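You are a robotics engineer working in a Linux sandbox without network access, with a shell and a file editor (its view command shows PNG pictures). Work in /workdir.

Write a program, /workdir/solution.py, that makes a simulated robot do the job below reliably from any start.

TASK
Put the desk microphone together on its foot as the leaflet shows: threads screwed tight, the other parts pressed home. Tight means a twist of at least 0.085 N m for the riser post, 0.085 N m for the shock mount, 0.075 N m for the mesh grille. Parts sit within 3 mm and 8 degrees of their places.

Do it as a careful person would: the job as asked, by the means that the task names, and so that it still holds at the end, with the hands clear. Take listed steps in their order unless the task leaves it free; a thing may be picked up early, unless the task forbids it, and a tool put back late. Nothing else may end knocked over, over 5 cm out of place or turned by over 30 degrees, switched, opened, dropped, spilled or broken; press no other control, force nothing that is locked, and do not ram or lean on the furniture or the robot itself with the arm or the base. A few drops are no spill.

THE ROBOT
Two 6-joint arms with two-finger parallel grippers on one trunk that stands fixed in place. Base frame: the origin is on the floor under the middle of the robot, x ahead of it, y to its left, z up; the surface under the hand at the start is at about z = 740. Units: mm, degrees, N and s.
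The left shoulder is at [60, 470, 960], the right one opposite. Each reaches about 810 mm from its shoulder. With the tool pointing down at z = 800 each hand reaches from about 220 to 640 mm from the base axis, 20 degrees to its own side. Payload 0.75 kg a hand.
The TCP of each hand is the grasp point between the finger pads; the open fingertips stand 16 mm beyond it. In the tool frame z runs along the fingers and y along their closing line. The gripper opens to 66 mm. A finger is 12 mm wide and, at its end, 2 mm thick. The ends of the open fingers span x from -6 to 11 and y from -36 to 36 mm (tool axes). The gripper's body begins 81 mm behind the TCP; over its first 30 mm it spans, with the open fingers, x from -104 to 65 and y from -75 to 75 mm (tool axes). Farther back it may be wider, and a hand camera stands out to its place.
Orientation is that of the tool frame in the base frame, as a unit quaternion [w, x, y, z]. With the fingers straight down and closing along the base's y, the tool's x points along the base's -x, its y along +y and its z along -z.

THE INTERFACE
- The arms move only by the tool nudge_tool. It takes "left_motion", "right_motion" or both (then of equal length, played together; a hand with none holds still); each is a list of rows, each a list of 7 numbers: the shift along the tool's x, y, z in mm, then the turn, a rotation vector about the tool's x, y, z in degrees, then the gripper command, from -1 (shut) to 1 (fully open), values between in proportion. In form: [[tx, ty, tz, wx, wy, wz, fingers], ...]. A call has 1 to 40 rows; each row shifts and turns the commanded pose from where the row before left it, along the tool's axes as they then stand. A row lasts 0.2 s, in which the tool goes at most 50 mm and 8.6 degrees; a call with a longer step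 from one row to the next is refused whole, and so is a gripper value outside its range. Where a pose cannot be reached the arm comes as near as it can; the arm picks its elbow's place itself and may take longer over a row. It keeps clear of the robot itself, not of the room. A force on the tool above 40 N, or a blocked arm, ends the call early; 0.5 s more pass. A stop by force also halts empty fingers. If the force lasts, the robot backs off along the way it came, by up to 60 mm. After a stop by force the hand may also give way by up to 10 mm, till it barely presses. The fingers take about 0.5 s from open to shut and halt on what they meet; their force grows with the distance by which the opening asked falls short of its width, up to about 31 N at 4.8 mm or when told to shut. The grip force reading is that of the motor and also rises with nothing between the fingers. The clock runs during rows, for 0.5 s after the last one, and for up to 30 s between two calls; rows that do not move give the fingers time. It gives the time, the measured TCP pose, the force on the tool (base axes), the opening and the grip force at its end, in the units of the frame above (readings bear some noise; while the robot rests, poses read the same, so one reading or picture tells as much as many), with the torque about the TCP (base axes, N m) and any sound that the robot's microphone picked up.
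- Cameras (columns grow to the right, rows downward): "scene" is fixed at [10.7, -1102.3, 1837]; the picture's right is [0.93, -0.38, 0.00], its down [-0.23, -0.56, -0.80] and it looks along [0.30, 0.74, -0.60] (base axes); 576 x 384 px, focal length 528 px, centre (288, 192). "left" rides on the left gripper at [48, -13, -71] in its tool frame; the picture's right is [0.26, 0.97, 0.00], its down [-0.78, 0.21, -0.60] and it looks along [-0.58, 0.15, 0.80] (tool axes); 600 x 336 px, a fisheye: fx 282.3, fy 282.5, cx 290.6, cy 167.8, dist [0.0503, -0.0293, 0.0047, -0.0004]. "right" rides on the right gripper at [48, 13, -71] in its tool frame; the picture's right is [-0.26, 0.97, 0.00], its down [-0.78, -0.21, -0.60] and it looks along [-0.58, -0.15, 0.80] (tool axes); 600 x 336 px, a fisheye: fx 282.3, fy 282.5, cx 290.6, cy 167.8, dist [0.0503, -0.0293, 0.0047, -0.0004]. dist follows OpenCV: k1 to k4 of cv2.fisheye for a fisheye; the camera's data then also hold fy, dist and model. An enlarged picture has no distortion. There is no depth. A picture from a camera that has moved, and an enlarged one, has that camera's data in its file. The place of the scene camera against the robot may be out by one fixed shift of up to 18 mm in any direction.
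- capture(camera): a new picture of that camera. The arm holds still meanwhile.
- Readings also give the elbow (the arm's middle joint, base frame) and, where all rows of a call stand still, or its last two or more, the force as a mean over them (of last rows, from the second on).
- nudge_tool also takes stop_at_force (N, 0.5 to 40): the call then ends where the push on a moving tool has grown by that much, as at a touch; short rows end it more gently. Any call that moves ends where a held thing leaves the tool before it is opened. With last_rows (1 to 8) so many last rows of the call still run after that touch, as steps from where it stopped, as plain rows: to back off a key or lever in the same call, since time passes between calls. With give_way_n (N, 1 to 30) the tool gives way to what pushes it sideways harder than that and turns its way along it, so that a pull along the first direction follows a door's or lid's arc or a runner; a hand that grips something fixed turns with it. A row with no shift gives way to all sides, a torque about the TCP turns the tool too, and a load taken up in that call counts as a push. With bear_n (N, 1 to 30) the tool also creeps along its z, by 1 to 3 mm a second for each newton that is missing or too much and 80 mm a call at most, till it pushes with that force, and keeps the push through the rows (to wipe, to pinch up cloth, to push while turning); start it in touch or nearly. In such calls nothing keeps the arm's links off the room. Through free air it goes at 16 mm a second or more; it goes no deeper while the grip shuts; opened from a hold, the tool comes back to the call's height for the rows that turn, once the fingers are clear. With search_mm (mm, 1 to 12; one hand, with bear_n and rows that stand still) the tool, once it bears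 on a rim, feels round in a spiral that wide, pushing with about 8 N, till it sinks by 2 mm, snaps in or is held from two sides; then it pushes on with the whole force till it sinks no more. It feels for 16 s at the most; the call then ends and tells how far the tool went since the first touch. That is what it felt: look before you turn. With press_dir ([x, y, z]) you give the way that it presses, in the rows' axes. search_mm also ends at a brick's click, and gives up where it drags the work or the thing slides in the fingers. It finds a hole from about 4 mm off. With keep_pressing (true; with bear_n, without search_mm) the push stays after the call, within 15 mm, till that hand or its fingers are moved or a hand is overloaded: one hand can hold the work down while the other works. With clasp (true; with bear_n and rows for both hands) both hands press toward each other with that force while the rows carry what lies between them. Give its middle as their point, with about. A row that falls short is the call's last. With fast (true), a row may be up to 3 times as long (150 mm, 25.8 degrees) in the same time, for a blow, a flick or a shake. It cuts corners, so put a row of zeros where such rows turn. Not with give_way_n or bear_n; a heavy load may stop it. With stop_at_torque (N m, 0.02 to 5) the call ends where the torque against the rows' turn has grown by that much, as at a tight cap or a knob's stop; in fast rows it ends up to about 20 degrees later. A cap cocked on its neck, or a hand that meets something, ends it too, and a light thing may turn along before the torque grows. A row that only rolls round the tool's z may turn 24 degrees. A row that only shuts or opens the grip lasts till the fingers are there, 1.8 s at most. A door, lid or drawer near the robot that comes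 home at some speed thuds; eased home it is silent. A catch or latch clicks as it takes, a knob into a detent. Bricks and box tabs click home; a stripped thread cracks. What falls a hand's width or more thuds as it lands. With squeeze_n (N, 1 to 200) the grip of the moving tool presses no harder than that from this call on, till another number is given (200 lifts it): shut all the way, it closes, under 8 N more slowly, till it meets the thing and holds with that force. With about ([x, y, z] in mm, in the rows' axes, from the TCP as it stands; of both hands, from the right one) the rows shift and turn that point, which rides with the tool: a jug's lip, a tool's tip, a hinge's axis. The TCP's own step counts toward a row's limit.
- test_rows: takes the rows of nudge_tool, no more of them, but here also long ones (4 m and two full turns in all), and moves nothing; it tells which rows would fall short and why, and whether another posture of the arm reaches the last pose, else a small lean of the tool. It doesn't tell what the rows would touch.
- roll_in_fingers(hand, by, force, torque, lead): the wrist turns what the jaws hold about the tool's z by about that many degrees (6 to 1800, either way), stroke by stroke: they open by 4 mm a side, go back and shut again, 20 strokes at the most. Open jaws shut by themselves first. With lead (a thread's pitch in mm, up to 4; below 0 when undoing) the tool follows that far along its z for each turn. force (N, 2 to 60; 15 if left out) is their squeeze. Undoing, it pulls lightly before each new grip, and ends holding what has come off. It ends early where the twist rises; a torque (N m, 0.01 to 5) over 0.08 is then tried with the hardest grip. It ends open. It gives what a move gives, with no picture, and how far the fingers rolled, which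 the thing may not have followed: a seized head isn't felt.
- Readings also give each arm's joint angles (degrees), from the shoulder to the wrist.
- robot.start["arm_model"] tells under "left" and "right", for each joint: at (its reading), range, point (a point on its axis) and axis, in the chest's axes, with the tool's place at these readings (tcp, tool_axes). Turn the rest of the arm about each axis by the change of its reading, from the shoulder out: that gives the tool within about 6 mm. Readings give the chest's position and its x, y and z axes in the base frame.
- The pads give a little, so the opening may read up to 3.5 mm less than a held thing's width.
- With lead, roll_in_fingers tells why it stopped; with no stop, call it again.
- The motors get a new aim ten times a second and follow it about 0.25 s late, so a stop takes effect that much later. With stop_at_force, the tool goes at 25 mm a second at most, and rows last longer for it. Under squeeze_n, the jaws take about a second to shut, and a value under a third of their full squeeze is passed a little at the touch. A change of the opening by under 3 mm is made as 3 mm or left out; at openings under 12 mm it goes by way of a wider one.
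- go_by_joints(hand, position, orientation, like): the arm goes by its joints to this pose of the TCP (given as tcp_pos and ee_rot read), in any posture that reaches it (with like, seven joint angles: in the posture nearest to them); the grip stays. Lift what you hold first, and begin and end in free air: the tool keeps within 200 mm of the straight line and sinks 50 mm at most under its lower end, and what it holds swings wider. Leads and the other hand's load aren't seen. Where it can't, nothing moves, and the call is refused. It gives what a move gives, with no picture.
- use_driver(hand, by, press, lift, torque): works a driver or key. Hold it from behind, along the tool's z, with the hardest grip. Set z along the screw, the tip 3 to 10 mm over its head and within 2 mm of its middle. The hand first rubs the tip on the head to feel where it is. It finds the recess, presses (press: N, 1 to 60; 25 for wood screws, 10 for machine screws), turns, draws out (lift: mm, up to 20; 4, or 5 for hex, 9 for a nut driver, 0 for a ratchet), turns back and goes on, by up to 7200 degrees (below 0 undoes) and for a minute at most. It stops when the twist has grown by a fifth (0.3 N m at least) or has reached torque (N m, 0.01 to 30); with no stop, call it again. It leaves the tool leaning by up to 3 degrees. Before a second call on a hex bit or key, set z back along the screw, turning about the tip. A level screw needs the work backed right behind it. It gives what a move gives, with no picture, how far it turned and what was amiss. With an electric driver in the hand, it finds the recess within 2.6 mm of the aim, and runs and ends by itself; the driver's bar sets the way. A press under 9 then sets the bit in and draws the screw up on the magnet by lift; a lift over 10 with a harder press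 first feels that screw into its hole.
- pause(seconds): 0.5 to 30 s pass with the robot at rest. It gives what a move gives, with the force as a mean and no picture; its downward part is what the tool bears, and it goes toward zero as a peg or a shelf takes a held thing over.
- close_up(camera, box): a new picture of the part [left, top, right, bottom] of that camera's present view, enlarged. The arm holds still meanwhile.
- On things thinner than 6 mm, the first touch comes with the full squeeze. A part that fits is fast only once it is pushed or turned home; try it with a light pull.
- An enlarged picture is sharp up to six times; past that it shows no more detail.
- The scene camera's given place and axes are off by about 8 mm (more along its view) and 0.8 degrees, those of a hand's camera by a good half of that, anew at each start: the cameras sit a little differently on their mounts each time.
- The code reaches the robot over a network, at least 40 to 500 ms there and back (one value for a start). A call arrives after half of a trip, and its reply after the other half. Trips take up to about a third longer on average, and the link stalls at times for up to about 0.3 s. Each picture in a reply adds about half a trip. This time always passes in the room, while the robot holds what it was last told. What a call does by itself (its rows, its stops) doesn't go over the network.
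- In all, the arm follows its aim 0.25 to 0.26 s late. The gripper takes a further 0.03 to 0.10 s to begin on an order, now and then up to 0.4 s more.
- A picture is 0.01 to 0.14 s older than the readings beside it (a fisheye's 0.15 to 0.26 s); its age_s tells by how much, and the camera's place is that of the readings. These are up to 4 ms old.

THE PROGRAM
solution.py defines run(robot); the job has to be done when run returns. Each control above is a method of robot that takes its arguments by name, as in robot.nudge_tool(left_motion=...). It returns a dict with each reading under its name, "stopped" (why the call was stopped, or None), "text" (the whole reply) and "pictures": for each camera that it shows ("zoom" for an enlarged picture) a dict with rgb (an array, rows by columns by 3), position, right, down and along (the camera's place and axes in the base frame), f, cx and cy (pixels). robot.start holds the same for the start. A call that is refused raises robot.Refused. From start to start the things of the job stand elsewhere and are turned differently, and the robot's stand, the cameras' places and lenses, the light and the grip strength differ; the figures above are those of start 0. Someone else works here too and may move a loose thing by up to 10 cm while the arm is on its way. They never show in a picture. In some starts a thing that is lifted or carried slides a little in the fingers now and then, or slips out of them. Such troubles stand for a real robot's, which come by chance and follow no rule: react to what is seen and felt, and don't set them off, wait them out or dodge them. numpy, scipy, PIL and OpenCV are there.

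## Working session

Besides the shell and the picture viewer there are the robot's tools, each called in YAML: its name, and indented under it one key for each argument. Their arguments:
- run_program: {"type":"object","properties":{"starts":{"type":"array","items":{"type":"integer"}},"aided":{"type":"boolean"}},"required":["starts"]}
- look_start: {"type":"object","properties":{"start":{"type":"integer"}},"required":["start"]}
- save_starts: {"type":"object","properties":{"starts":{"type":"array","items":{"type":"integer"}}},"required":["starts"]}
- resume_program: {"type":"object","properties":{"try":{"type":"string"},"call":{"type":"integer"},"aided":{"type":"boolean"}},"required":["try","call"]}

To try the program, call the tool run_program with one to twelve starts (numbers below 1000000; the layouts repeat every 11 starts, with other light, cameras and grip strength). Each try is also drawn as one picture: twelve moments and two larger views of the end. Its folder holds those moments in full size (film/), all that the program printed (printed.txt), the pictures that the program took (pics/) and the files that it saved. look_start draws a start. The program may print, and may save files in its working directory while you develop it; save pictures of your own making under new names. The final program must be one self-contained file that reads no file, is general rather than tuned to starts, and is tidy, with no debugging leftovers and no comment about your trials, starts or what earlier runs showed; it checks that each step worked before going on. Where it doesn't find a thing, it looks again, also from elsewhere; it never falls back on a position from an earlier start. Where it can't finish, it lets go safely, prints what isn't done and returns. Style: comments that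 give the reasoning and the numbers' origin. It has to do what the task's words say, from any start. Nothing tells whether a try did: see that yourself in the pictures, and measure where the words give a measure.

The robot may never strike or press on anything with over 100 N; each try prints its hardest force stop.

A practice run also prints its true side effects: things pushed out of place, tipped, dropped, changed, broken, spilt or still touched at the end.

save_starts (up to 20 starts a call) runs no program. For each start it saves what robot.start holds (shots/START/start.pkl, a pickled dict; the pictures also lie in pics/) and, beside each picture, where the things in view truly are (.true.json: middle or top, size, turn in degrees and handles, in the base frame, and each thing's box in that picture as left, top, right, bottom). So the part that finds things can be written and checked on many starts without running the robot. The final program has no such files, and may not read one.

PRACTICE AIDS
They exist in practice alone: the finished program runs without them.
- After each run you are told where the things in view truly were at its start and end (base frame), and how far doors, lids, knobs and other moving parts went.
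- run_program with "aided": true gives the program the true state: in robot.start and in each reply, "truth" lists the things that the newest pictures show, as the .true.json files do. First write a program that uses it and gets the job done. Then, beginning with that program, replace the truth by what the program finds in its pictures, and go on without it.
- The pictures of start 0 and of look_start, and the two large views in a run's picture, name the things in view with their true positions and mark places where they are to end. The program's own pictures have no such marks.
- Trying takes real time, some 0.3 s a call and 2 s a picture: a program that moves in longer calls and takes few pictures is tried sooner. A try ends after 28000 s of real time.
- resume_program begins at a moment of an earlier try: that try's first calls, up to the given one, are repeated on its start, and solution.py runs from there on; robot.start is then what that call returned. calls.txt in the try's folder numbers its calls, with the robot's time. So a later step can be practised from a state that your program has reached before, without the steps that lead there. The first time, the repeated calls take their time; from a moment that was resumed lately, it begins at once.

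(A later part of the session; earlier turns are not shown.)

```bash
cd /workdir; cat src/f_parts.py src/g_search.py src/i_eyes.py
```

```text
# Brightness, warmth and greenness of a colour in logs. They are taken against the board's colour
# in the same camera, which cancels the light and the camera's cast.
TO_TONES = np.array([[1 / 3, 1 / 3, 1 / 3], [1, 0, -1], [-0.5, 1, -0.5]], np.float32).T
# Their mean and spread for each material, measured in pictures under a dozen different lights.
TONES = {"black": ((-1.3, -0.18, -0.04), (0.5, 0.09, 0.03)), "steel": ((-0.35, -0.12, -0.02), (0.27, 0.08, 0.02)),
         "satin": ((-0.35, 0.3, 0.06), (0.25, 0.11, 0.025)), "gold": ((-0.65, 1.0, 0.33), (0.25, 0.3, 0.1)),
         "white": ((-0.15, -0.03, 0), (0.22, 0.08, 0.02)), "orange": ((-0.55, 0.9, 0.07), (0.25, 0.26, 0.08))}
# The same for the board and the table, in the light and in the shade.
BACKDROP = [((0, 0, 0), (0.08, 0.02, 0.012)), ((-0.25, 0.03, 0.005), (0.2, 0.035, 0.015)),
            ((-0.07, 0.18, 0.03), (0.09, 0.04, 0.012)), ((-0.3, 0.2, 0.035), (0.2, 0.05, 0.015))]

# The parts, measured in close pictures of them from several sides.
STUD = [(4.75, 0, 0, "steel"), (4.75, 10, 0, "steel"), (4, 10.2, 0, "steel"), (4, 12, 1, "steel"), (0, 12, 0, "")]


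def stud(height):
    return [(r, height + h, *rest) for r, h, *rest in STUD]


DISC = 65, 12                      # the foot's radius and thickness
SHAPES = {
    "foot": Shape(
        Lathe((0, 0, 0, "black"), (64, 0, 0, "black"), (65, 1, 0, "black"), (65, 10, 0, "black"), (64.3, 11.3, 0, "black"),
              (62.5, 12, 0, "black"), (0, 12, 0, "")),
        Lathe((0, 11, 0, "black"), (12, 11, 0, "black"), (12, 16, 1, "black"), *stud(16)),
        Box((-10.2, 43.2, 12), (10.2, 56.8, 32), "black"), Box((-6.2, 47.4, 30.7), (6.2, 52.6, 30.8), "black"), step=4),
    "riser": Shape(
        Lathe((0, 12, 0, "black"), (4.9, 12, 0, "black"), (4.9, 0, 1, "steel"), (10, 0, 1, "steel"), (10, 13, 1, "steel"),
              (10, 40, 1, "steel"), *stud(40)), step=2),
    "mount": Shape(
        Lathe((0, 12, 0, "black"), (4.9, 12, 0, "black"), (4.9, 0, 0, "black"), (12, 0, 1, "black"), (12, 14, 0, "black"),
              (22, 14, 1, "black"), (22, 20, 0, "black"), (25, 26, 0, "black"), (29, 26, 1, "black"), (29, 38, 1, "black"), (26, 38, 1, "black"),
              (26, 27, 0, "black"), (22, 27, 0, "black"), (22, 32, 1, "black"), (19.3, 32, 1, "black"), (19.3, 18, 1, "black"), (0, 18, 0, ""))),
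    "body": Shape(
        Lathe((0, 0, 0, "satin"), (17, 0, 1, "satin"), (19, 2, 0, "satin"), (19, 58, 1, "black"), (19, 62, 1, "black"), (16.3, 62, 0, "gold"),
              (16.3, 70, 1, "gold"), (5.7, 70, 1, "black"), (5.7, 60, 0, "black"), (0, 60, 0, ""))),
    "capsule": Shape(
        Lathe((0, 0, 0, "gold"), (5.3, 0, 1, "gold"), (5.3, 10, 0, "white"), (12, 10, 0, "white"), (13, 11, 0, "white"), (13, 27, 0, "white"), (12, 28, 0, "white"),
              (11, 28, 1, "gold"), (11, 31, 1, "gold"), (0, 31, 0, "")), step=2),
    "grille": Shape(
        Lathe((0, 45, 0, "black"), (17, 35, 0, "black"), (17, 0, 1, "steel"), (20, 0, 1, "steel"), (19.4, 10, 1, "steel"), (19.3, 36, 0, "steel"),
              (18, 41.8, 0, "steel"), (14, 47.3, 0, "steel"), (7.4, 50.3, 0, "steel"), (0, 51.6, 0, ""))),
    "foam": Shape(
        Lathe((0, 50, 0, "orange"), (19, 40, 0, "orange"), (19, 0, 1, "orange"), (26, 0, 0, "orange"), (27, 2, 0, "orange"), (27, 38, 0, "orange"), (25, 47, 0, "orange"),
              (19, 55, 0, "orange"), (10, 59, 0, "orange"), (0, 60, 0, ""))),
    "filter": Shape(
        Box((-6, -2.3, 0), (6, 2.3, 18), "steel"), Box((-7.4, -6.3, 19), (7.4, 6.3, 53.5), "black", False),
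        Lathe((0, 50, 0, "black"), (3.5, 50, 0, "black"), (3.5, 121, 0, "black"), (0, 121, 0, "")),
        Lathe((0, -2, 0, "black"), (33, -2, 0, "black"), (33, -4, 1, "black"), (38, -4, 1, "black"), (38, 4, 1, "black"), (33, 4, 1, "black"),
              (33, 2, 0, "black"), (0, 2, 0, ""), place=(158 * UP, frame(Y, UP))), step=4),
}
TELLING = {"foot": ["black"], "foam": ["orange"], "filter": ["black"], "mount": ["black"], "body": ["satin", "gold"],
           "capsule": ["gold"], "grille": ["steel"], "riser": ["steel"]}      # large parts first: they may hide or mimic small ones

# How the parts go on, in the leaflet's order: where each comes to sit in the foot's frame, and how
# far above that it first meets what takes it. Measured on the parts and on the finished microphone.
Joint = collections.namedtuple("Joint", "seat entry")
JOINTS = {"riser": Joint(18 * UP, 10), "mount": Joint(58 * UP, 11), "body": Joint(74.5 * UP, 14),
          "capsule": Joint(135.5 * UP, 10), "grille": Joint(137.3 * UP, 8.5), "foam": Joint(148.5 * UP, 39),
          "filter": Joint(np.array([0, 50, 15.3]), 16.7)}
# The threads go three turns of 1.6 mm. They are turned with a squeeze (N) under which the pads slip at
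# about 0.2 N m: twice what is asked, and no more, whatever the torque reading says.
PITCH = 1.6
THREADS = {"riser": 200, "mount": 11, "grille": 15}


def stack_of(names):
    """The foot with these parts on it, as one shape."""
    return Shape(*SHAPES["foot"].pieces, *(piece.moved(JOINTS[name].seat) for name in names for piece in SHAPES[name].pieces))
# ---------------------------------------------------------------------------------------------
# Searching pictures for a part whose place is unknown, or known only roughly
# ---------------------------------------------------------------------------------------------

FARTHEST = BOARD_HALF[0] + 10      # behind the board stands the leaflet, whose drawings mimic the parts
SPREADS = (3.0, 1.3)               # mm by which edges are smeared for the rough and the fine search


def board_tone(views, board):
    grid = board[0] + np.array([[x, y, 0] for x in range(-120, 121, 8) for y in range(-240, 241, 8)]) @ board[1].T
    pixels = [(view, view.project(grid)) for view in views]
    return np.median(np.vstack([view.sample(view.log, at[view.free(at)]) for view, at in pixels]), 0) @ TO_TONES


class Clues:
    """A view at half its size, as how much each pixel looks like each material and like an edge."""

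    def __init__(self, view):
        self.view = view
        tones = view.log @ TO_TONES - view.arm.tone.astype(np.float32)
        small = cv2.pyrDown(tones)
        odds = lambda mean, spread: np.exp(-0.5 * (((small - np.float32(mean)) / np.float32(spread)) ** 2).sum(-1)) / np.prod(spread)
        other = 3 + 2 * sum(odds(*tone) for tone in BACKDROP)      # 3: the odds of any odd colour
        self.colour = np.stack([1 - other / (other + odds(*tone)) for tone in TONES.values()], -1).astype(np.float16)

        def slope(blur):
            """The gradient with its angle doubled, so that both signs of an edge are the same."""
            smooth = cv2.GaussianBlur(tones * np.float32([1, 1.2, 1.4]), (0, 0), blur)
            squared = ((cv2.Sobel(smooth, -1, 1, 0) + 1j * cv2.Sobel(smooth, -1, 0, 1)) ** 2).sum(-1) / 64
            return squared, np.sqrt(np.abs(squared))

        squared, fine = slope(1.2)
        sharp = np.maximum(fine - 1.2 * slope(3.5)[1], 0) ** 2      # a shadow's rim is as steep at both blurs
        edge = squared / (fine ** 2 + 1e-9) * sharp / (sharp + 0.012 ** 2)
        edge = cv2.pyrDown(np.dstack([edge.real, edge.imag]))
        scale = view.f / 2 / max(view.distance, 120)
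        self.edges = [np.clip(cv2.GaussianBlur(edge, (0, 0), s * scale) * np.hypot(1, 1.4 * s * scale), -1, 1).astype(np.float16)
                      for s in SPREADS]
        self.usable = view.hidden[::2, ::2] == 0
        self.usable[[0, -1]] = self.usable[:, [0, -1]] = False

    def telling(self, name):
        """How much each pixel has one of a part's telling colours."""
        return self.colour[..., [material in TELLING[name] for material in TONES]].max(-1).astype(np.float32)

    def free_of(self, bench, name, near, within):
        """The pixels that tell of a part: what other parts cover, or hide, speaks neither for it nor against it.
        The foot's disc shines like steel, so it counts as free only for a part sought right there."""
        by_foot = near is not None and norm((near - bench.poses["foot"][0])[:2]) + within < DISC[0] + 35
        return self.usable & ~bench.covered(self.view, but=name, disc=not by_foot or "black" in TELLING[name])[::2, ::2]

    def index(self, pixels):
        u, v = np.moveaxis(np.clip(pixels / 2 + 0.5, 0, np.array(self.usable.shape[::-1]) - 1).astype(np.int32), -1, 0)
        return v, u


def likeness(shape, middles, axes, clues, usable, level):
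    """How well many poses of a shape, given by its middle and axes, explain the views: the share
    of its lines that lie on edges plus the share of its surface that has its colour."""
    sums, weights = np.zeros((2, len(middles))), np.full((2, len(middles)), 0.3)      # little seen, little believed
    for clue, free in zip(clues, usable):
        view = clue.view
        sight = view.pose[0] - middles
        near = np.flatnonzero(view.shows(view.project(middles), -20) & (norm(sight) < 480))
        if not len(near):
            continue
        R, points, materials = shape.aspects(axes[near], unit(sight[near]))
        pixels = view.project(points @ R.transpose(0, 2, 1) + middles[near, None])
        lines, ends, faces = np.split(pixels, 3, 1)
        along = (ends - lines) @ [1, 1j]
        along = along ** 2 / (np.abs(along) ** 2 + 1e-9)
        lines, faces = clue.index(lines), clue.index(faces)
        edge = clue.edges[level][lines]
        found = -edge[..., 0] * along.real - edge[..., 1] * along.imag, clue.colour[(*faces, materials)]
        closeness = np.minimum(1, 250 / norm(sight[near])) ** 2
        for k, seen in enumerate((free[lines], free[faces])):
            sums[k, near] += closeness * (found[k] * seen).mean(1)
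            weights[k, near] += closeness * seen.mean(1)
    return (sums / weights).T @ [1, 0.6]


def likeness_at(shape, pose, clues, usable):
    return likeness(shape, (pose[0] + pose[1] @ shape.middle)[None], pose[1][None], clues, usable, 1)[0]


def resting_axes(name):
    """The ways a part may come to rest on a flat top."""
    tilts = {"foot": (0,), "filter": (90,), "mount": (0, 57, 180)}.get(name, (0, 90, 180))
    return np.array([about_z(yaw) @ turn([tilt, 0, 0]) for tilt in tilts
                     for yaw in (range(0, 360, 15) if tilt % 180 or name == "foot" else [0])])


def search(bench, name, views, near=None, within=0.0):
    """The likeliest poses of a part, anywhere or within some distance of a point, each with its score; the best first."""
    shape = bench.shapes[name]
    clues = [view.clues for view in views]
    usable = [clue.free_of(bench, name, near, within) for clue in clues]
    pitch = 4 if 0 < within < 30 else 6
    spots = np.array([[x, y, 0.0] for x in range(200, 760, pitch) for y in range(-460, 461, pitch)])
    spots = spots[(bench.on_board(spots)[:, 0] < FARTHEST) & (True if near is None else norm((spots - near)[:, :2]) < within)]
    spots[:, 2] = bench.bed(spots, name)
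    # Only places that show one of the part's telling colours are worth trying.
    votes, counts = np.zeros(len(spots)), np.full(len(spots), 0.5)
    for clue, free in zip(clues, usable):
        at = clue.index(clue.view.project(spots + 15 * UP))
        seen = free[at] & (norm(spots - clue.view.pose[0]) < 480)
        votes += seen * cv2.blur(clue.telling(name), (7, 7))[at]
        counts += seen
    promise = votes / counts
    spots = spots[np.argsort(-promise)[:700 if name in ("foot", "filter") else 350]]
    axes = resting_axes(name)
    hull = shape.hull - shape.middle
    middles = (spots[:, None] - (axes[:, 2] @ hull.T).min(1)[:, None] * UP).reshape(-1, 3)
    axes = np.tile(axes, (len(spots), 1, 1))
    scores = np.concatenate([likeness(shape, middles[i:i + 2000], axes[i:i + 2000], clues, usable, 0)
                             for i in range(0, len(axes), 2000)] or [[]])
    chance = np.random.default_rng(0)

    def shaken(middle, R):
        """Shakes a pose into place, which also finds a part that leans on an edge."""
        for size in np.geomspace(4, 0.6, 9):
            steps = chance.normal(size=(2, 90, 3)) * size * (np.arange(90) > 0)[:, None]
            tried = middle + steps[0], Rotation.from_rotvec(1.4 * steps[1] / shape.radius).as_matrix() @ R
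            points = tried[0][:, None] + hull @ tried[1].transpose(0, 2, 1)
            gap = (points[..., 2] - bench.bed(points, name)).min(1)
            afloat = np.maximum(0, gap - (12 if name == "filter" else 2))      # the filter has its rests
            astray = afloat + np.maximum(0, -2 - gap) + np.maximum(0, bench.on_board(tried[0])[:, 0] - FARTHEST)
            score = likeness(shape, *tried, clues, usable, int(size < 1.8)) - 0.02 * astray
            middle, R = (each[score.argmax()] for each in tried)
        return score.max(), middle, R

    found = []
    for _ in range(min(8, len(scores))):
        best = scores.argmax()
        found.append(shaken(middles[best], axes[best]))
        scores[(norm(middles - middles[best]) < 12) & (norm(axes - axes[best]).max(1) < 0.7)] = -1
    return [((middle - R @ shape.middle, R), score) for score, middle, R in sorted(found, key=lambda item: -item[0])]


def measure(bench, name, views):
    """The exact pose of a part in close views of where it should be, its score, and its edges' support."""
    shape = bench.shapes[name]
    found = search(bench, name, views, bench.middle(name), 20)
    if not found:
        return None, 0.0, 0.0
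    best, score = found[0]
    if name == "foot":
        pose, _ = fit_pose(shape, best, views, (5, 5, 3, 5, 5, 1))
        pose, support = fit_pose(shape, find_socket(shape, pose, views), views, (2, 2, 2, 2, 2, 2))
        return pose, score, support
    # A part looks much the same end for end, or slid along itself, so it is also tried so.
    guesses, lines = [], []
    for (p, R), other in found:
        if other > score - 0.15 and all(abs(R[:, 2] @ line) < 0.94 for line in lines):
            lines.append(R[:, 2])
            for flip, slid in itertools.product((0, 180), (0, -6, 6, -12, 12)):
                axes = R @ about_y(flip)
                guesses.append((p + R @ (shape.middle + slid * UP) - axes @ shape.middle, axes))
    clues = [view.clues for view in views]
    usable = [clue.free_of(bench, name, bench.middle(name), 20) for clue in clues]
    # What shows the part's colour close round it should lie within its outline.
    coloured = []
    for clue, free in zip(clues, usable):
        near = np.zeros(free.shape, np.uint8)
        centre = clue.view.project(best[0] + best[1] @ shape.middle) / 2
        cv2.circle(near, centre.astype(int), int((shape.radius + 12) * clue.view.f / 2 / clue.view.distance), 1, -1)
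        coloured.append(clue.telling(name) * free * near)

    def merit(fit):
        pose, support = fit
        within = sum((colour * clue.view.cover(shape.lumps, pose)[::2, ::2]).sum() for clue, colour in zip(clues, coloured))
        return support + 0.8 * likeness_at(shape, pose, clues, usable) + within / (sum(colour.sum() for colour in coloured) + 1)

    pose, support = max((fit_pose(shape, guess, views, (5, 5, 3, 5, 5, 8)) for guess in guesses), key=merit)
    return pose, score, support


def find_socket(shape, pose, views):
    """Turns the foot's pose about its axis till two marks match: the socket's dark slot, and the
    maker's name in white across from it. The socket itself is black on black, and hardly shows."""
    row = lambda half, ys, z: np.array([[x, y, z] for y in ys for x in np.linspace(-half, half, 9)])
    name, slot = row(13, (-45, -43, -41), 12), row(4.5, (49, 50, 51), 31)
    marks = [(1, name, row(13, (-52, -53, -54), 12), row(13, (-32, -33, -34), 12)),
             (-1, slot, row(8, (44, 44.5, 45), 32), row(8, (55, 55.5, 56), 32))]
    turns = np.array([about_z(yaw) for yaw in range(0, 360, 2)])
    stem = Shape(*(piece for piece in shape.pieces if isinstance(piece, Lathe)))
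    scores = np.zeros(len(turns))
    for view, (sign, *patches) in itertools.product(views, marks):
        points = np.einsum("tij,pnj->ptni", turns, np.array(patches))
        pixels = view.project(points @ pose[1].T + pose[0])
        shows = view.free(pixels) & stem.seen(points.reshape(-1, 3), (view.pose[0] - pose[0]) @ pose[1]).reshape(pixels.shape[:-1])
        tones = sign * view.sample(view.blurred(2).mean(-1), pixels)
        contrast = ((tones[0] - tones[1:].max(0)) * shows.all(0)).mean(-1)
        scores += np.clip(contrast, -0.1, 0.6)
    return pose[0], pose[1] @ turns[scores.argmax()]
# ---------------------------------------------------------------------------------------------
# Looking
# ---------------------------------------------------------------------------------------------

LIKE_ENOUGH = 0.5                  # a part scores 0.6 and more in a close search where it is
# Edges support 0.3 and more of a right fit. A wrong one gets about 0.12, but up to 0.24 where a search chose it.
SUPPORTED, CONVINCING = 0.2, 0.27
FAINT = {"foam": 0.75}             # it gets less: its sheen gives its outline the colour of the wood
# Spots on the board's plane (y toward the arm's own side) whose views cover the table within reach.
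OVERVIEW = [(-200, 280), (-200, 70), (-60, 70), (60, 70), (50, 280), (-70, 300)]


class Eyes:
    """Finds the parts with the hands' cameras. One arm works at a time; the other stays parked."""

    def __init__(self, robot):
        self.robot = robot
        self.arms = [Arm(robot, "left"), Arm(robot, "right")]
        self.bench = None
        self.dice = np.random.default_rng(0)
        self.setbacks = 0

    def chance(self):
        """A random cost, so that what has failed is not tried in just the same way again."""
        return self.dice.random() * min(self.setbacks, 3) / 2

    def use(self, arm):
        if arm is not self.arm:
            self.bench.travel(self.arm, PARKED)
            self.arm = arm

    def nearest_arm(self, point):
        return min(self.arms, key=lambda arm: norm(point - arm.shoulder))

    def set_up(self):
        """Finds the board, calibrates both arms on it, and finds all parts."""
        picture = self.robot.start["pictures"]["scene"]
        board = find_board(View(picture, camera_pose(picture)))
        for arm in self.arms:
            arm.jump(PARKED)
        if board is None:
            picture = self.robot.capture(camera="scene")["pictures"]["scene"]
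            board = find_board(View(picture, camera_pose(picture)))
        if board is None:
            raise Trouble("the board is not to be seen")
        boards, taken = zip(*(self.calibrated(arm, board) for arm in self.arms))
        self.bench = Bench(join_arms(self.arms, boards))
        for arm, views in zip(self.arms, taken):
            for view in views:
                view.pose = compose(arm.forward(view.reading + arm.offset), arm.mount)
            arm.tone = board_tone(views, self.bench.board)
        say("board", self.bench.board[0], [(a.offset, a.shift) for a in self.arms])  #D
        self.find_loose_parts(self.overview() + taken[0] + taken[1])

    def find_loose_parts(self, views):
        """Finds roughly where the parts are, with no regard to where they were thought to be."""
        bench = self.bench
        bench.poses = {"foot": bench.poses["foot"]} if bench.stack else {}
        for name in TELLING:
            if name not in bench.stack and name not in bench.poses:
                bench.poses[name], score = search(bench, name, views)[0]
                say("found", name, round(score, 2), bench.middle(name), bench.poses[name][1][:, 2], truth(self, name))  #D

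    def calibrated(self, arm, board):
        """Takes pictures of the grid till seven of them agree on the arm's errors."""
        views, found = [], board
        for aside in (0, 25, -25):
            for q in list(survey_postures(arm, shifted(found, aside * Y))):
                arm.jump(q)
                arm.wait()
                views.append(arm.look())
            arm.jump(PARKED)
            found, agreeing = calibrate(arm, views, found)
            say("calibrated", arm.side, len(views), agreeing)  #D
            if agreeing >= 7:
                return found, views
        raise Trouble(f"the {arm.side} arm can't be calibrated on the board")

    def overview(self):
        views = []
        for arm in sorted(self.arms, key=lambda arm: arm is not self.arm):
            self.use(arm)
            for x, y in OVERVIEW:
                at = self.bench.board[0] + self.bench.board[1] @ [x, -arm.sign * y, 0]
                views += self.views(None, at, 320, 220, count=1)
        return views

    def look(self, name, at, radius):
        """A picture of a part, in which what may hide it is marked."""
        arm = self.arm
        view = arm.look(at, radius)
        view.distance = norm(at - view.pose[0])
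        if name == "grille":
            view.merge_holes()
        if name:
            view.hidden |= self.bench.covered(view, but=name, nearer_than=view.distance - 20, disc=False)
        if arm.held and arm.held[0] != name:
            view.hidden |= cv2.dilate(view.cover(SHAPES[arm.held[0]].lumps, compose(arm.pose, arm.held[1])), np.ones((25, 25)))
        return view

    def views(self, name, at, distance, radius, count=2, slope=32):
        """Pictures of a place from directions that differ by 45 degrees or, failing that, by 20."""
        views, looks = [], []
        for apart in (45, 20):
            for q, look in viewpoints(self.bench, self.arm, at, distance, slope, self.chance):
                if all(angle_between(look, other) > apart for other in looks):
                    self.bench.travel(self.arm, q)
                    looks.append(look)
                    views.append(self.look(name, at, radius))
                    if len(views) == count:
                        return views
        return views

    def measured(self, name):
        """Measures a thing from close by where it is thought to be; tells whether it is there."""
        bench = self.bench
        radius = min(bench.shapes[name].radius, 110)
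        at = bench.poses[name][0] + 25 * UP if name == "foot" else bench.middle(name)
        self.use(self.nearest_arm(at))
        pose, score, support = measure(bench, name, self.views(name, at, 135 + radius, radius + 25))
        say("study", name, round(score, 2), round(support, 2), *(pose and (pose[0], pose[1][:, 2], round(bearing(pose[1][:, 1]))) or ()), truth(self, name))  #D
        if score < LIKE_ENOUGH or support < CONVINCING * FAINT.get(name, 1):
            return False
        points = bench.shapes[name].hull @ pose[1].T + pose[0]
        sunk = 0 if name == "foot" else (bench.bed(points, name) - points[:, 2]).max()
        if not -25 < sunk < 8:      # a part neither floats nor lies in the table
            return False
        bench.poses[name] = shifted(pose, np.clip(sunk, 0, 3) * UP)      # the arm's error, which is no reason to refuse a grasp
        return True

    def study(self, name):
        """Measures a thing on the table. If it has gone, it is looked for round that place, on the foot, and everywhere."""
        bench = self.bench
        if self.measured(name):
            return
        last, middle, foot = bench.poses[name], bench.middle(name), bench.poses["foot"][0]
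        on_foot = [(foot, DISC[0] + 10)] * int(name != "foot" and norm((middle - foot)[:2]) < 180)
        for near, within in [(middle, 160)] + on_foot + [(middle, np.inf)]:
            self.use(self.nearest_arm(near))
            views = self.views(None, near, 300, min(220, 1.5 * within), count=3) if within < np.inf else self.overview()
            tried = []
            for bench.poses[name], score in search(bench, name, views, near, within):
                if score > LIKE_ENOUGH and len(tried) < 2 and all(norm(bench.middle(name) - other) > 30 for other in tried):
                    say("  searched", name, within, round(score, 2), bench.middle(name), truth(self, name))  #D
                    tried.append(bench.middle(name))
                    if self.measured(name):
                        return
            bench.poses[name] = last
        raise Trouble(f"the {name} is not to be found")

    def confirm(self, name, views, doubt=(4, 4, 1.5, 1, 1, 3)):
        """Fits a thing anew where it was last seen."""
        old = self.bench.middle(name)
        pose, support = fit_pose(self.bench.shapes[name], self.bench.poses[name], views, doubt)
        say("  confirm", name, round(support, 2), pose[0] + pose[1] @ self.bench.shapes[name].middle - old, pose[1][:, 2])  #D
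        if support < SUPPORTED * FAINT.get(name, 1):
            raise Trouble(f"the {name} is not where it was")
        self.bench.poses[name] = pose

    def look_in_hand(self, point):
        """Measures how the held part lies in the fingers, and tells whether that worked. The pads fix
        it across them; along them it may have slid, or swung about their closing line."""
        arm = self.arm
        name, (p, R) = arm.held
        if name == "foam":      # squashed, it no longer has its shape; it finds its own way over the grille's dome
            return True
        shape, middle = SHAPES[name], p + R @ point
        view = self.look(name, arm.pose[0] + arm.pose[1] @ (p + R @ point * 0.7), min(shape.radius + 10, 50))
        if name == "grille":      # it is wide enough to stand before both fingers, and shows best against them
            view.hidden[:] = 0

        def fit(x, z, swung):
            axes = about_y(swung) @ R
            guess = compose(arm.pose, (middle + [x, 0, z] - axes @ point, axes))
            pose, support = fit_pose(shape, guess, [view], (3, 0.7, 3, 1.5, 7, 1.5), arm.pose[1], (4, 3, 2, 1.5, 1, 1))
            return support + 0.03 * (x == z == swung == 0), compose(inverse(arm.pose), pose)

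        fits = [fit(*start) for start in [(0, 0, 0), (5, 0, 0), (-5, 0, 0), (0, 6, 0), (0, -6, 0), (0, 0, 12), (0, 0, -12)]]
        if max(support for support, _ in fits) < 0.45:
            fits += [fit(*start) for start in itertools.product((-7, 0, 7), (-7, 3, 12), (-26, -12, 0, 12, 26))]
        support, held = max(fits, key=lambda item: item[0])
        say("  in hand", name, [round(float(f[0]), 2) for f in fits[:7]] + [round(float(support), 2)], held[0] + held[1] @ point, held[1][:, 2], "was", middle, R[:, 2], arm.width)  #D
        if support > CONVINCING:
            arm.held = name, held
        return support > CONVINCING
```

```bash
cd /workdir; cat src/h_plan.py src/e_fit.py
```

```text
# ---------------------------------------------------------------------------------------------
# Room to move, and grasps
# ---------------------------------------------------------------------------------------------

# The hand behind the fingers as balls (x, y, z, radius) in the tool frame, from side views of it:
# the rail, the wrist, and the block on its back. The camera's ball is added for each hand.
HAND_BALLS = np.array([(x, y, -94, 15) for x in (-12, 16) for y in range(-62, 63, 31)]
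                      + [(0, 0, -130, 36), (0, 0, -165, 36), (0, 0, -200, 38), (-50, 0, -118, 20), (-88, 0, -116, 33)], float)
# What stands on the board, in its frame: two pegs and a ring, and the pop filter's two rests.
FIXTURES = [Box((x - a, y - b, 0), (x + a, y + b, h), "wood")
            for x, y, a, b, h in [(-55, 112, 4, 4, 8), (-40, 185, 4, 4, 8), (25, 105, 10, 10, 13), (78, -57, 12, 10, 10), (78, -185, 12, 10, 13)]]
# The robot's platform ends at x = 175 and z = 835; the robot guards it by its uncorrected readings.
PLATFORM = Box((-400, -900, 0), (190, 900, 848), "black")
LEAFLET = BOARD_HALF[0] + 45       # it leans back from about this far behind the board's middle
PAD = np.array([3.0, 0, 0])        # the pads' middle line lies beside the TCP
APPROACH = 60.0                    # how far back along the tool a grasp or a release begins and ends

# Threads need the hand straight above them, which it can be only within 600 mm of its shoulder.
# So the foot is slid to this place, where both hands can be; no loose part may lie near it.
HOME = np.array([300.0, 0, TABLE_Z])
ELBOW_ROOM = 105.0

# Where each part is held: the point on it, its width there, the fingers' opening on the way, and
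# the sides from which they may come. The first one is the hold in which the part is fitted.
Hold = collections.namedtuple("Hold", "point width opening sides")
ROUND = range(0, 360, 10)
HOLDS = {"foot": [Hold([0, 50, 24], 20.4, 36, (90, 270)), Hold([0, 50, 24], 13.6, 30, (0, 180))],
         "riser": [Hold(27 * UP, 20, 36, ROUND)],
         "mount": [Hold(32 * UP, 58, OPEN, ROUND)],
         "body": [Hold(45 * UP, 38, 54, ROUND)] + [Hold(h * UP, 38, 48, ROUND) for h in (35, 50, 20)],
         "capsule": [Hold(20 * UP, 26, 42, ROUND)],
         "grille": [Hold(25 * UP, 40, 56, ROUND), Hold(25 * UP, 40, 50, ROUND)],
         "foam": [Hold(32 * UP, 54, OPEN, ROUND)],
         "filter": [Hold(38 * UP, 14.8, 30, (90, 270))] + [Hold(h * UP, 7, 20, ROUND) for h in (100, 75)]}
Plan = collections.namedtuple("Plan", "cost arm pose q hold")


class Bench:
    """What stands where, and how much room that leaves."""

    def __init__(self, board):
        self.board = board
        self.shapes, self.poses = dict(SHAPES), {}
        self.stack = []                    # the parts on the foot, home or not; they count as one shape with it

    def restack(self, names):
        self.stack, self.shapes["foot"] = names, stack_of(names)

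    def seat(self, name):
        return compose(self.poses["foot"], (JOINTS[name].seat, np.eye(3)))

    def on_board(self, points):
        return (points - self.board[0]) @ self.board[1]

    def ground(self, points):
        return np.where(np.all(np.abs(self.on_board(points)[..., :2]) < BOARD_HALF, -1), BOARD_Z, TABLE_Z)

    def middle(self, name):
        return self.poses[name][0] + self.poses[name][1] @ self.shapes[name].middle

    def bed(self, points, name):
        """The height of what a part would lie on at some points: one that fell may be on the foot."""
        if name == "foot" or "foot" not in self.poses:
            return self.ground(points)
        p = self.poses["foot"][0]
        return np.where(norm((points - p)[..., :2]) < DISC[0], p[2] + DISC[1], self.ground(points))

    def covered(self, view, but, nearer_than=np.inf, disc=True):
        """The pixels of a view that the other parts take up, with or without the foot's flat disc."""
        mask = np.zeros_like(view.hidden)
        for name, pose in self.poses.items():
            if but not in [name] + self.stack * (name == "foot") and norm(self.middle(name) - view.pose[0]) < nearer_than:
                mask |= view.cover(self.shapes[name].lumps[name == "foot" and not disc:], pose)
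        return cv2.dilate(mask, np.ones((7, 7))) > 0

    def clutter(self, points, but=()):
        """How far points are from the nearest thing other than the table and the board."""
        local = self.on_board(points)
        found = [PLATFORM.distance(points), np.maximum(LEAFLET - local[:, 0], points[:, 2] - 1020)]
        found += [fixture.distance(local) for fixture in FIXTURES]
        for name, (p, R) in self.poses.items():
            if name not in but and norm(points - self.middle(name)).min() < self.shapes[name].radius + 130:
                found.append(self.shapes[name].distance((points - p) @ R))
        return np.min(found, 0)

    def room(self, arm, q, opening, held=None, but=()):
        """The least gap round the fingers and what they hold, and round the rest of the arm, which is
        modelled more coarsely and has to keep 6 mm more."""
        (p, R), joints, _ = arm.chain(q)
        small = np.reshape(fingers(opening), (-1, 3))
        if held:
            small = np.vstack([small, SHAPES[held[0]].hull @ held[1][1].T + held[1][0]])
        balls = np.vstack([HAND_BALLS, [54, 15 * arm.sign, -79, 14]])
        points = np.vstack([np.vstack([small, balls[:, :3]]) @ R.T + p, spaced(joints[2], joints[3], 50)])
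        radii = np.r_[np.zeros(len(small)), balls[:, 3] + 6, np.full(6, 46.0)]
        return (np.minimum(self.clutter(points, but), points[:, 2] - self.ground(points)) - radii).min()

    def route(self, arm, goal):
        """Postures that lead to a goal with 25 mm of room (failing that, less), or near its ends as much
        as they have. Where the direct way is blocked, the arm is raised, or first drawn clear as well."""
        room = functools.cache(lambda q: self.room(arm, np.array(q), max(arm.width, arm.opening), arm.held))

        @functools.cache
        def free(a, b, wanted):
            least = min(room(a) - 2, room(b) - 2, wanted)
            return least > min(room(tuple(arm.q)), room(tuple(goal)), wanted) - 4 and all(
                room(tuple(q)) > least for q in np.linspace(a, b, 25)[1:-1])

        def ways_out(q):
            pose = arm.forward(q)
            inward = np.clip(420 - pose[0][0], -50, 50) * X      # between the robot's platform and the leaflet
            drawn = [arm.posture(end) for end in (backed(pose, 70), shifted(pose, 70 * UP), shifted(pose, 70 * UP + inward))]
            for rank, first in enumerate([[q]] + [[q, other] for other in drawn if other is not None]):
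                for lift in (0, 10, 22, 40):
                    yield lift + 30 * rank, first + [first[-1] - lift * np.eye(6)[1]] * (lift > 0)

        ways = sorted(itertools.product(ways_out(arm.q), ways_out(goal)), key=lambda way: way[0][0] + way[1][0])
        for wanted, ((_, out), (_, back)) in itertools.product((25, 12, 2), ways):
            stops = [tuple(q) for q in out + back[::-1]]
            if all(free(a, b, wanted) for a, b in zip(stops, stops[1:])):
                return stops
        raise Trouble(f"there is no free way for the {arm.side} arm")

    def travel(self, arm, goal):
        """Follows the route at up to 30 mm and 7 degrees a row, slower at both ends."""
        if arm.aim_guessed:
            arm.relax()
        stops = self.route(arm, goal)
        fine = np.vstack([np.linspace(a, b, 20) for a, b in zip(stops, stops[1:])])
        poses = [arm.forward(q) for q in fine]
        steps = [max(norm(b[0] - a[0]) / 30, norm(turn_of(a[1].T @ b[1])) / 7) for a, b in zip(poses, poses[1:])]
        way = np.r_[0, np.maximum(steps, np.abs(np.diff(fine, axis=0)).max(1) / 9).cumsum()]
        speeds = np.r_[0.3, 0.6, np.ones(int(way[-1])), 0.6, 0.3]
        marks = speeds.cumsum() / speeds.sum() * way[-1]
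        arm.follow(np.stack([np.interp(marks, way, joint) for joint in fine.T], 1), rest=2)

    def in_the_way(self, point, radius):
        """Whether a thing there crowds the foot at its home, or blocks its way to it."""
        apart = norm((np.linspace(self.poses["foot"][0], HOME, 30) - point)[:, :2])
        return apart[-1] < ELBOW_ROOM + radius or apart.argmin() > 0 and apart.min() < SHAPES["foot"].radius + radius + 10


def awkwardness(q):
    """A cost of a posture: a stretched elbow and a straight or twisted wrist make it less exact."""
    return max(0, 40 - q[2]) / 12 + max(0, 30 - q[4]) / 8 + (q[3] / 90) ** 2 + (q[5] / 170) ** 4 + (q[5] / 200) ** 2


def backed(pose, by):
    """The pose drawn back along its own z."""
    return shifted(pose, -by * pose[1][:, 2])


def hold_pose(point, slant, side, flip, depth):
    """The tool's pose in a part's frame. The tool comes slanted from the part's top toward one of
    its sides; the point lies between the pads at a depth beyond the TCP."""
    R = about_z(side) @ about_y(slant) @ TOOL_DOWN @ about_z(180 * flip)
    return point - R @ (PAD + depth * UP), R


def grasps(bench, arms, name, slants, holds, chance):
    """Ways to take a part where it lies, the best first. Chance shuffles ways that are about as good."""
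    found = []
    for arm, (rank, hold), slant, flip in itertools.product(arms, enumerate(holds), slants, (0, 1)):
        for side in hold.sides:
            pose = compose(bench.poses[name], hold_pose(hold.point, slant, side, flip, 12))
            q = arm.posture(pose, spare=8) if pose[1][2, 2] < -0.45 else None
            if q is not None:
                # A closing line that isn't level makes one finger touch first and roll the part.
                cost = awkwardness(q) + 6 * abs(pose[1][2, 1]) + 2 * (1 + pose[1][2, 2]) + rank + chance()
                found.append((cost, arm, hold, slant, side, flip))
    # Where nothing else will do, a fingertip may just brush the table.
    for least, (cost, arm, hold, *angles) in itertools.product((0.5, -1.5), sorted(found, key=lambda item: item[0])):
        for depth in (4, 6, 8, 10, 12):
            pose = compose(bench.poses[name], hold_pose(hold.point, *angles, depth))
            q = arm.posture(pose, spare=8)
            if q is None or bench.room(arm, q, hold.opening) < least:
                continue
            back, up = (arm.line(end, step=12, start=q) for end in (backed(pose, APPROACH), shifted(pose, 40 * UP)))
            if back and up and all(bench.room(arm, other, hold.opening) > least for other in back):
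                yield Plan(cost, arm, pose, q, hold)
                break


def free_spots(bench, arm, name, chance):
    """Flat places on the board or the table with room round them, the best for this arm first."""
    spots = np.array([[x, y, 0.0] for x in range(260, 560, 15) for y in range(-330, 331, 15)])
    spots[:, 2] = bench.ground(spots)
    to_edge = np.abs(Box([*-BOARD_HALF, -999], [*BOARD_HALF, 999], "").distance(bench.on_board(spots)))
    room = bench.clutter(spots + 8 * UP, but=[name])
    reach = norm((spots - arm.shoulder)[:, :2])
    cost = np.abs(reach - 420) / 100 + np.maximum(0, 130 - room) / 25 + np.maximum(0, 330 - spots[:, 0]) / 40
    cost += [chance() for _ in spots]
    found = []
    for i in np.argsort(cost):
        if (room[i] > 50 and to_edge[i] > 35 and abs(reach[i] - 410) < 130 and not bench.in_the_way(spots[i], 55)
                and all(norm(spots[i] - other) > 55 for other in found)):
            found.append(spots[i])
    return found[:5]


def standing(spots):
    return [(rank / 2, (spot, about_z(yaw))) for rank, spot in enumerate(spots) for yaw in range(0, 360, 10)]


def lying(bench, arm, name, held, spots, anyhow):
    """Poses of a held part on its side, the better the easier it then is to take it so that it can be
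    stood up: slanted from its top, with the block on the hand's back toward that top. Where it has to be
    put down anyhow, it may also be set on one end and left to tip over."""
    shape, point = SHAPES[name], HOLDS[name][0].point
    below = held[1][2] * ([1, 1, 0] if shape.round else Y)      # the tool as upright as may be; the hoop flat
    found = []
    for tilt in (0, 10, -10, 25, -25, 50, -50) if anyhow else (0,):
        flat = about_y(tilt) @ frame(X, UP) @ frame(UP, -below).T
        low = ((shape.hull - point) @ flat.T)[:, 2].min()
        for (rank, spot), yaw in itertools.product(enumerate(spots), range(0, 360, 15)):
            R = about_z(yaw) @ flat
            pose = spot - low * UP - R @ point, R
            q = arm.posture((spot - low * UP, about_z(yaw) @ about_y(33) @ TOOL_DOWN), spare=20)
            points = shape.hull @ R.T + pose[0]
            if (anyhow or q is not None) and np.all(bench.ground(points) == spot[2]) and bench.clutter(points, but=[name]).min() > 20:
                cost = rank / 2 + abs(tilt) / 4 + (5 if q is None else awkwardness(q))
                # Fingers on the filter's thin stem reach below it; it is then let go a little above the table.
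                found += [(cost + gap, shifted(pose, gap * UP)) for gap in ((0, 4, 8, 12) if anyhow or not shape.round else (0,))]
    return found


def placings(bench, arm, name, held, hold, poses):
    """Ways to put a held part into one of some poses, each with a cost of its own; the best first."""
    found = []
    for cost, pose in poses:
        pose = compose(pose, inverse(held))
        q = arm.posture(pose, spare=8)
        if q is not None:
            found.append(Plan(cost + awkwardness(q), arm, pose, q, hold))
    for plan in sorted(found, key=lambda plan: plan.cost):
        if bench.room(arm, plan.q, hold.opening, but=[name]) > 0.5:
            paths = [arm.line(end, start=plan.q) for end in (shifted(plan.pose, 40 * UP), backed(plan.pose, APPROACH))]
            if all(paths) and all(bench.room(arm, q, hold.opening, but=[name]) > 0.5 for q in paths[0] + paths[1]):
                yield plan


def slides(bench, plan, spin):
    """Joint paths that slide the foot toward its home in a grasp while turning it by all or some of
    a spin, as far as the arm can follow; each with how much of the work it gets done."""
    p, R = start = bench.poses["foot"]
    grip = compose(inverse(start), plan.pose)
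    lean = turn_of(swing(R[:, 2], UP))
    rim = around(SHAPES["foot"].radius, 0, np.linspace(0, 2 * np.pi, 36))
    for degrees in (spin, spin / 2, 0):
        work = norm(HOME - p) / 12 + abs(degrees) / 5      # in rows of 12 mm or 5 degrees
        poses = []
        for k in np.arange(1, int(work) + 3) / (int(work) + 2):
            at = p + k * (HOME - p)
            at[2] = TABLE_Z + (BOARD_Z - TABLE_Z) * np.sqrt(np.mean(bench.ground(at + rim) == BOARD_Z))      # over the edge
            poses.append(compose((at, about_z(k * degrees) @ turn(min(1, 3 * k) * lean) @ R), grip))
        path = plan.arm.along(poses, plan.q)
        while path and not plan.arm.line(backed(plan.arm.forward(path[-1]), APPROACH), start=path[-1]):
            path.pop()
        if path:
            yield work * len(path) / len(poses), path


def viewpoints(bench, arm, at, distance, slope, chance):
    """Postures from which the hand's camera sees a point, with the way it looks; the best first.
    Slope is how far from straight down it should look."""
    sight = arm.mount[1] @ unit([0, -0.3, 1])      # toward the picture's top, clear of the fingers
    found = []
    for tilt, side, roll in itertools.product((15, 35, 50, 62), range(0, 360, 20), (-60, 0, 60)):
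        look = about_z(side) @ about_y(tilt) @ -UP
        R = about_z(bearing(at - arm.shoulder) + roll) @ TOOL_DOWN
        R = swing(R @ sight, look) @ R
        q = arm.posture((at - look * distance - R @ arm.mount[0], R), spare=8)
        if q is not None:
            found.append((awkwardness(q) + abs(tilt - slope) / 25 + np.abs(q - arm.q).max() / 150 + chance(), q, look))
    for _, q, look in sorted(found, key=lambda item: item[0]):
        if bench.room(arm, q, arm.width, arm.held) > 20:
            yield q, look
def find_edges(view, pixels, across, reach, scale):
    """Edges in the picture across the expected lines: their offsets in pixels, and how clear they
    are from 0 to 1. Reach is in mm, scale in pixels per mm."""
    step = max(0.8, reach * scale / 12)
    offsets = step * np.arange(-14, 15)
    along = across[:, ::-1] * [1, -1]
    spread = max(1.5, 0.6 * scale) * np.linspace(-1.5, 1.5, 4)      # evens out grain and the mesh's holes
    places = pixels[:, None, None] + offsets[:, None, None] * across[:, None, None] + spread[:, None] * along[:, None, None]
    colours = cv2.remap(view.blurred(step), places.reshape(len(pixels), -1, 2).astype(np.float32), None,
                        cv2.INTER_LINEAR, borderMode=cv2.BORDER_REPLICATE).reshape(places.shape[:-1] + (3,)).mean(2)
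    change = colours[:, 2:] - colours[:, :-2]
    # Shadows change only the brightness, so a change of hue counts three times as much.
    grey = change.mean(-1, keepdims=True)
    strength = np.sqrt(grey[..., 0] ** 2 + 9 * ((change - grey) ** 2).mean(-1))
    before, here, after = strength[:, :-2], strength[:, 1:-1], strength[:, 2:]
    exact = offsets[2:-2] + step * np.clip((before - after) / (2 * (before + after - 2 * here) - 1e-9), -0.5, 0.5)
    return exact, (here >= before) * (here > after) * here ** 2 / (here ** 2 + 0.12 ** 2)


def match_lines(shape, pose, view, reach):
    """Pairs the shape's lines with edges in a view. Returns the points, the direction in which each
    is measured, its miss in mm, and how well an edge supports it."""
    eye = view.pose[0]
    points, along = shape.outline((eye - pose[0]) @ pose[1])
    points, along = points @ pose[1].T + pose[0], along @ pose[1].T
    pixels = view.project(points)
    free = view.free(pixels)
    points, along, pixels = points[free], along[free], pixels[free]
    if len(points) < 8:
        return np.zeros((0, 3)), np.zeros((0, 3)), np.zeros(0), np.zeros(0)
    across = unit(view.project(points + along) - pixels)[:, ::-1] * [1, -1]
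    way = unit(np.cross(along, points - eye))
    scales = ((view.project(points + way) - pixels) * across).sum(-1)
    scale = np.median(np.abs(scales))
    offsets, clear = find_edges(view, pixels, across, reach, scale)
    weights = clear * np.exp(-0.5 * (offsets / max(0.4 * reach * scale, 0.9)) ** 2)
    miss = (weights ** 2 * offsets).sum(1) / ((weights ** 2).sum(1) + 1e-9) / scales
    return points, way, miss, weights.max(1)


def fit_pose(shape, pose, views, doubt, axes=np.eye(3), reaches=(6, 4, 3, 2, 1.5, 1, 1)):
    """Moves a shape till its lines lie on the edges in the views. Doubt is how far the first pose may
    be out, in mm along and degrees about some axes. Returns the pose and the share of its lines that
    edges support."""
    axes = np.kron(np.eye(2), axes)
    prior = axes / np.square(doubt) @ axes.T
    total = np.zeros(6)
    support = np.zeros(0)
    for reach in reaches:
        middle = pose[0] + pose[1] @ shape.middle
        A, b, support = prior.copy(), -prior @ total, np.zeros(0)
        for view in views:
            points, way, miss, weight = match_lines(shape, pose, view, reach)
            J = np.hstack([way, np.radians(np.cross(points - middle, way))])
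            # Errors along a line go together, so a view counts as some 20 measurements. Each is
            # as good as 1/600 of the camera's distance, or as a third of the reach.
            error = np.hypot(norm(middle - view.pose[0]) / 600, reach / 3)
            w = weight * 20 / max(len(points), 60) / error ** 2
            A, b, support = A + J.T @ (J * w[:, None]), b + J.T @ (w * miss), np.r_[support, weight]
        change = np.linalg.solve(A, b)
        total += change
        R = turn(change[3:]) @ pose[1]
        pose = middle + change[:3] - R @ shape.middle, R
    return pose, support.mean() if len(support) else 0.0
```

```bash
cd /workdir; ls -t dev | head -40; ls runs | tail -30; ls runs/027_start52; grep -l load_state dev/*.py
```

```text
slips.py
sol_027.py
f2.py
f1.py
s4.py
s3.py
s2.py
s1.py
g9.py
g8.py
src_026
g7.py
g6.py
g5.py
g4.py
g3.py
sol_026.py
dbg.py
full.py
g2.py
g1.py
t6.py
ts4.py
x.py
only_filter.py
fake.py
ts5.py
lab.py
t8.py
t7.py
ts3.py
set.pkl
mkset.py
t5.py
ed.py
src_ctx3
t4.py
t3.py
ts2.py
ts.py
025_start26
025_start27
025_start28
025_start29
025_start30
025_start31
025_start32
026_start33
026_start34
026_start35
026_start36
026_start37
026_start38
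026_start39
026_start40
026_start41
026_start42
026_start43
027_start44
027_start45
027_start46
027_start47
027_start48
027_start49
027_start50
027_start51
027_start52
027_start53
027_start54
027_start55
calls.txt
dbg.txt
film
film.png
log.pkl
pics
printed.txt
solution.py
state_115_begin_riser.pkl
state_159_hover_riser.pkl
state_210_begin_mount.pkl
state_240_hover_mount.pkl
state_301_begin_body.pkl
state_364_hover_body.pkl
state_376_begin_capsule.pkl
state_401_hover_capsule.pkl
state_433_begin_grille.pkl
state_469_hover_grille.pkl
state_536_begin_foam.pkl
state_559_hover_foam.pkl
state_576_begin_foam.pkl
state_586_begin_foam.pkl
state_694_hover_foam.pkl
state_746_begin_filter.pkl
state_786_hover_filter.pkl
views.pkl
dev/dbg.py
dev/sol_026.py
dev/sol_027.py
```

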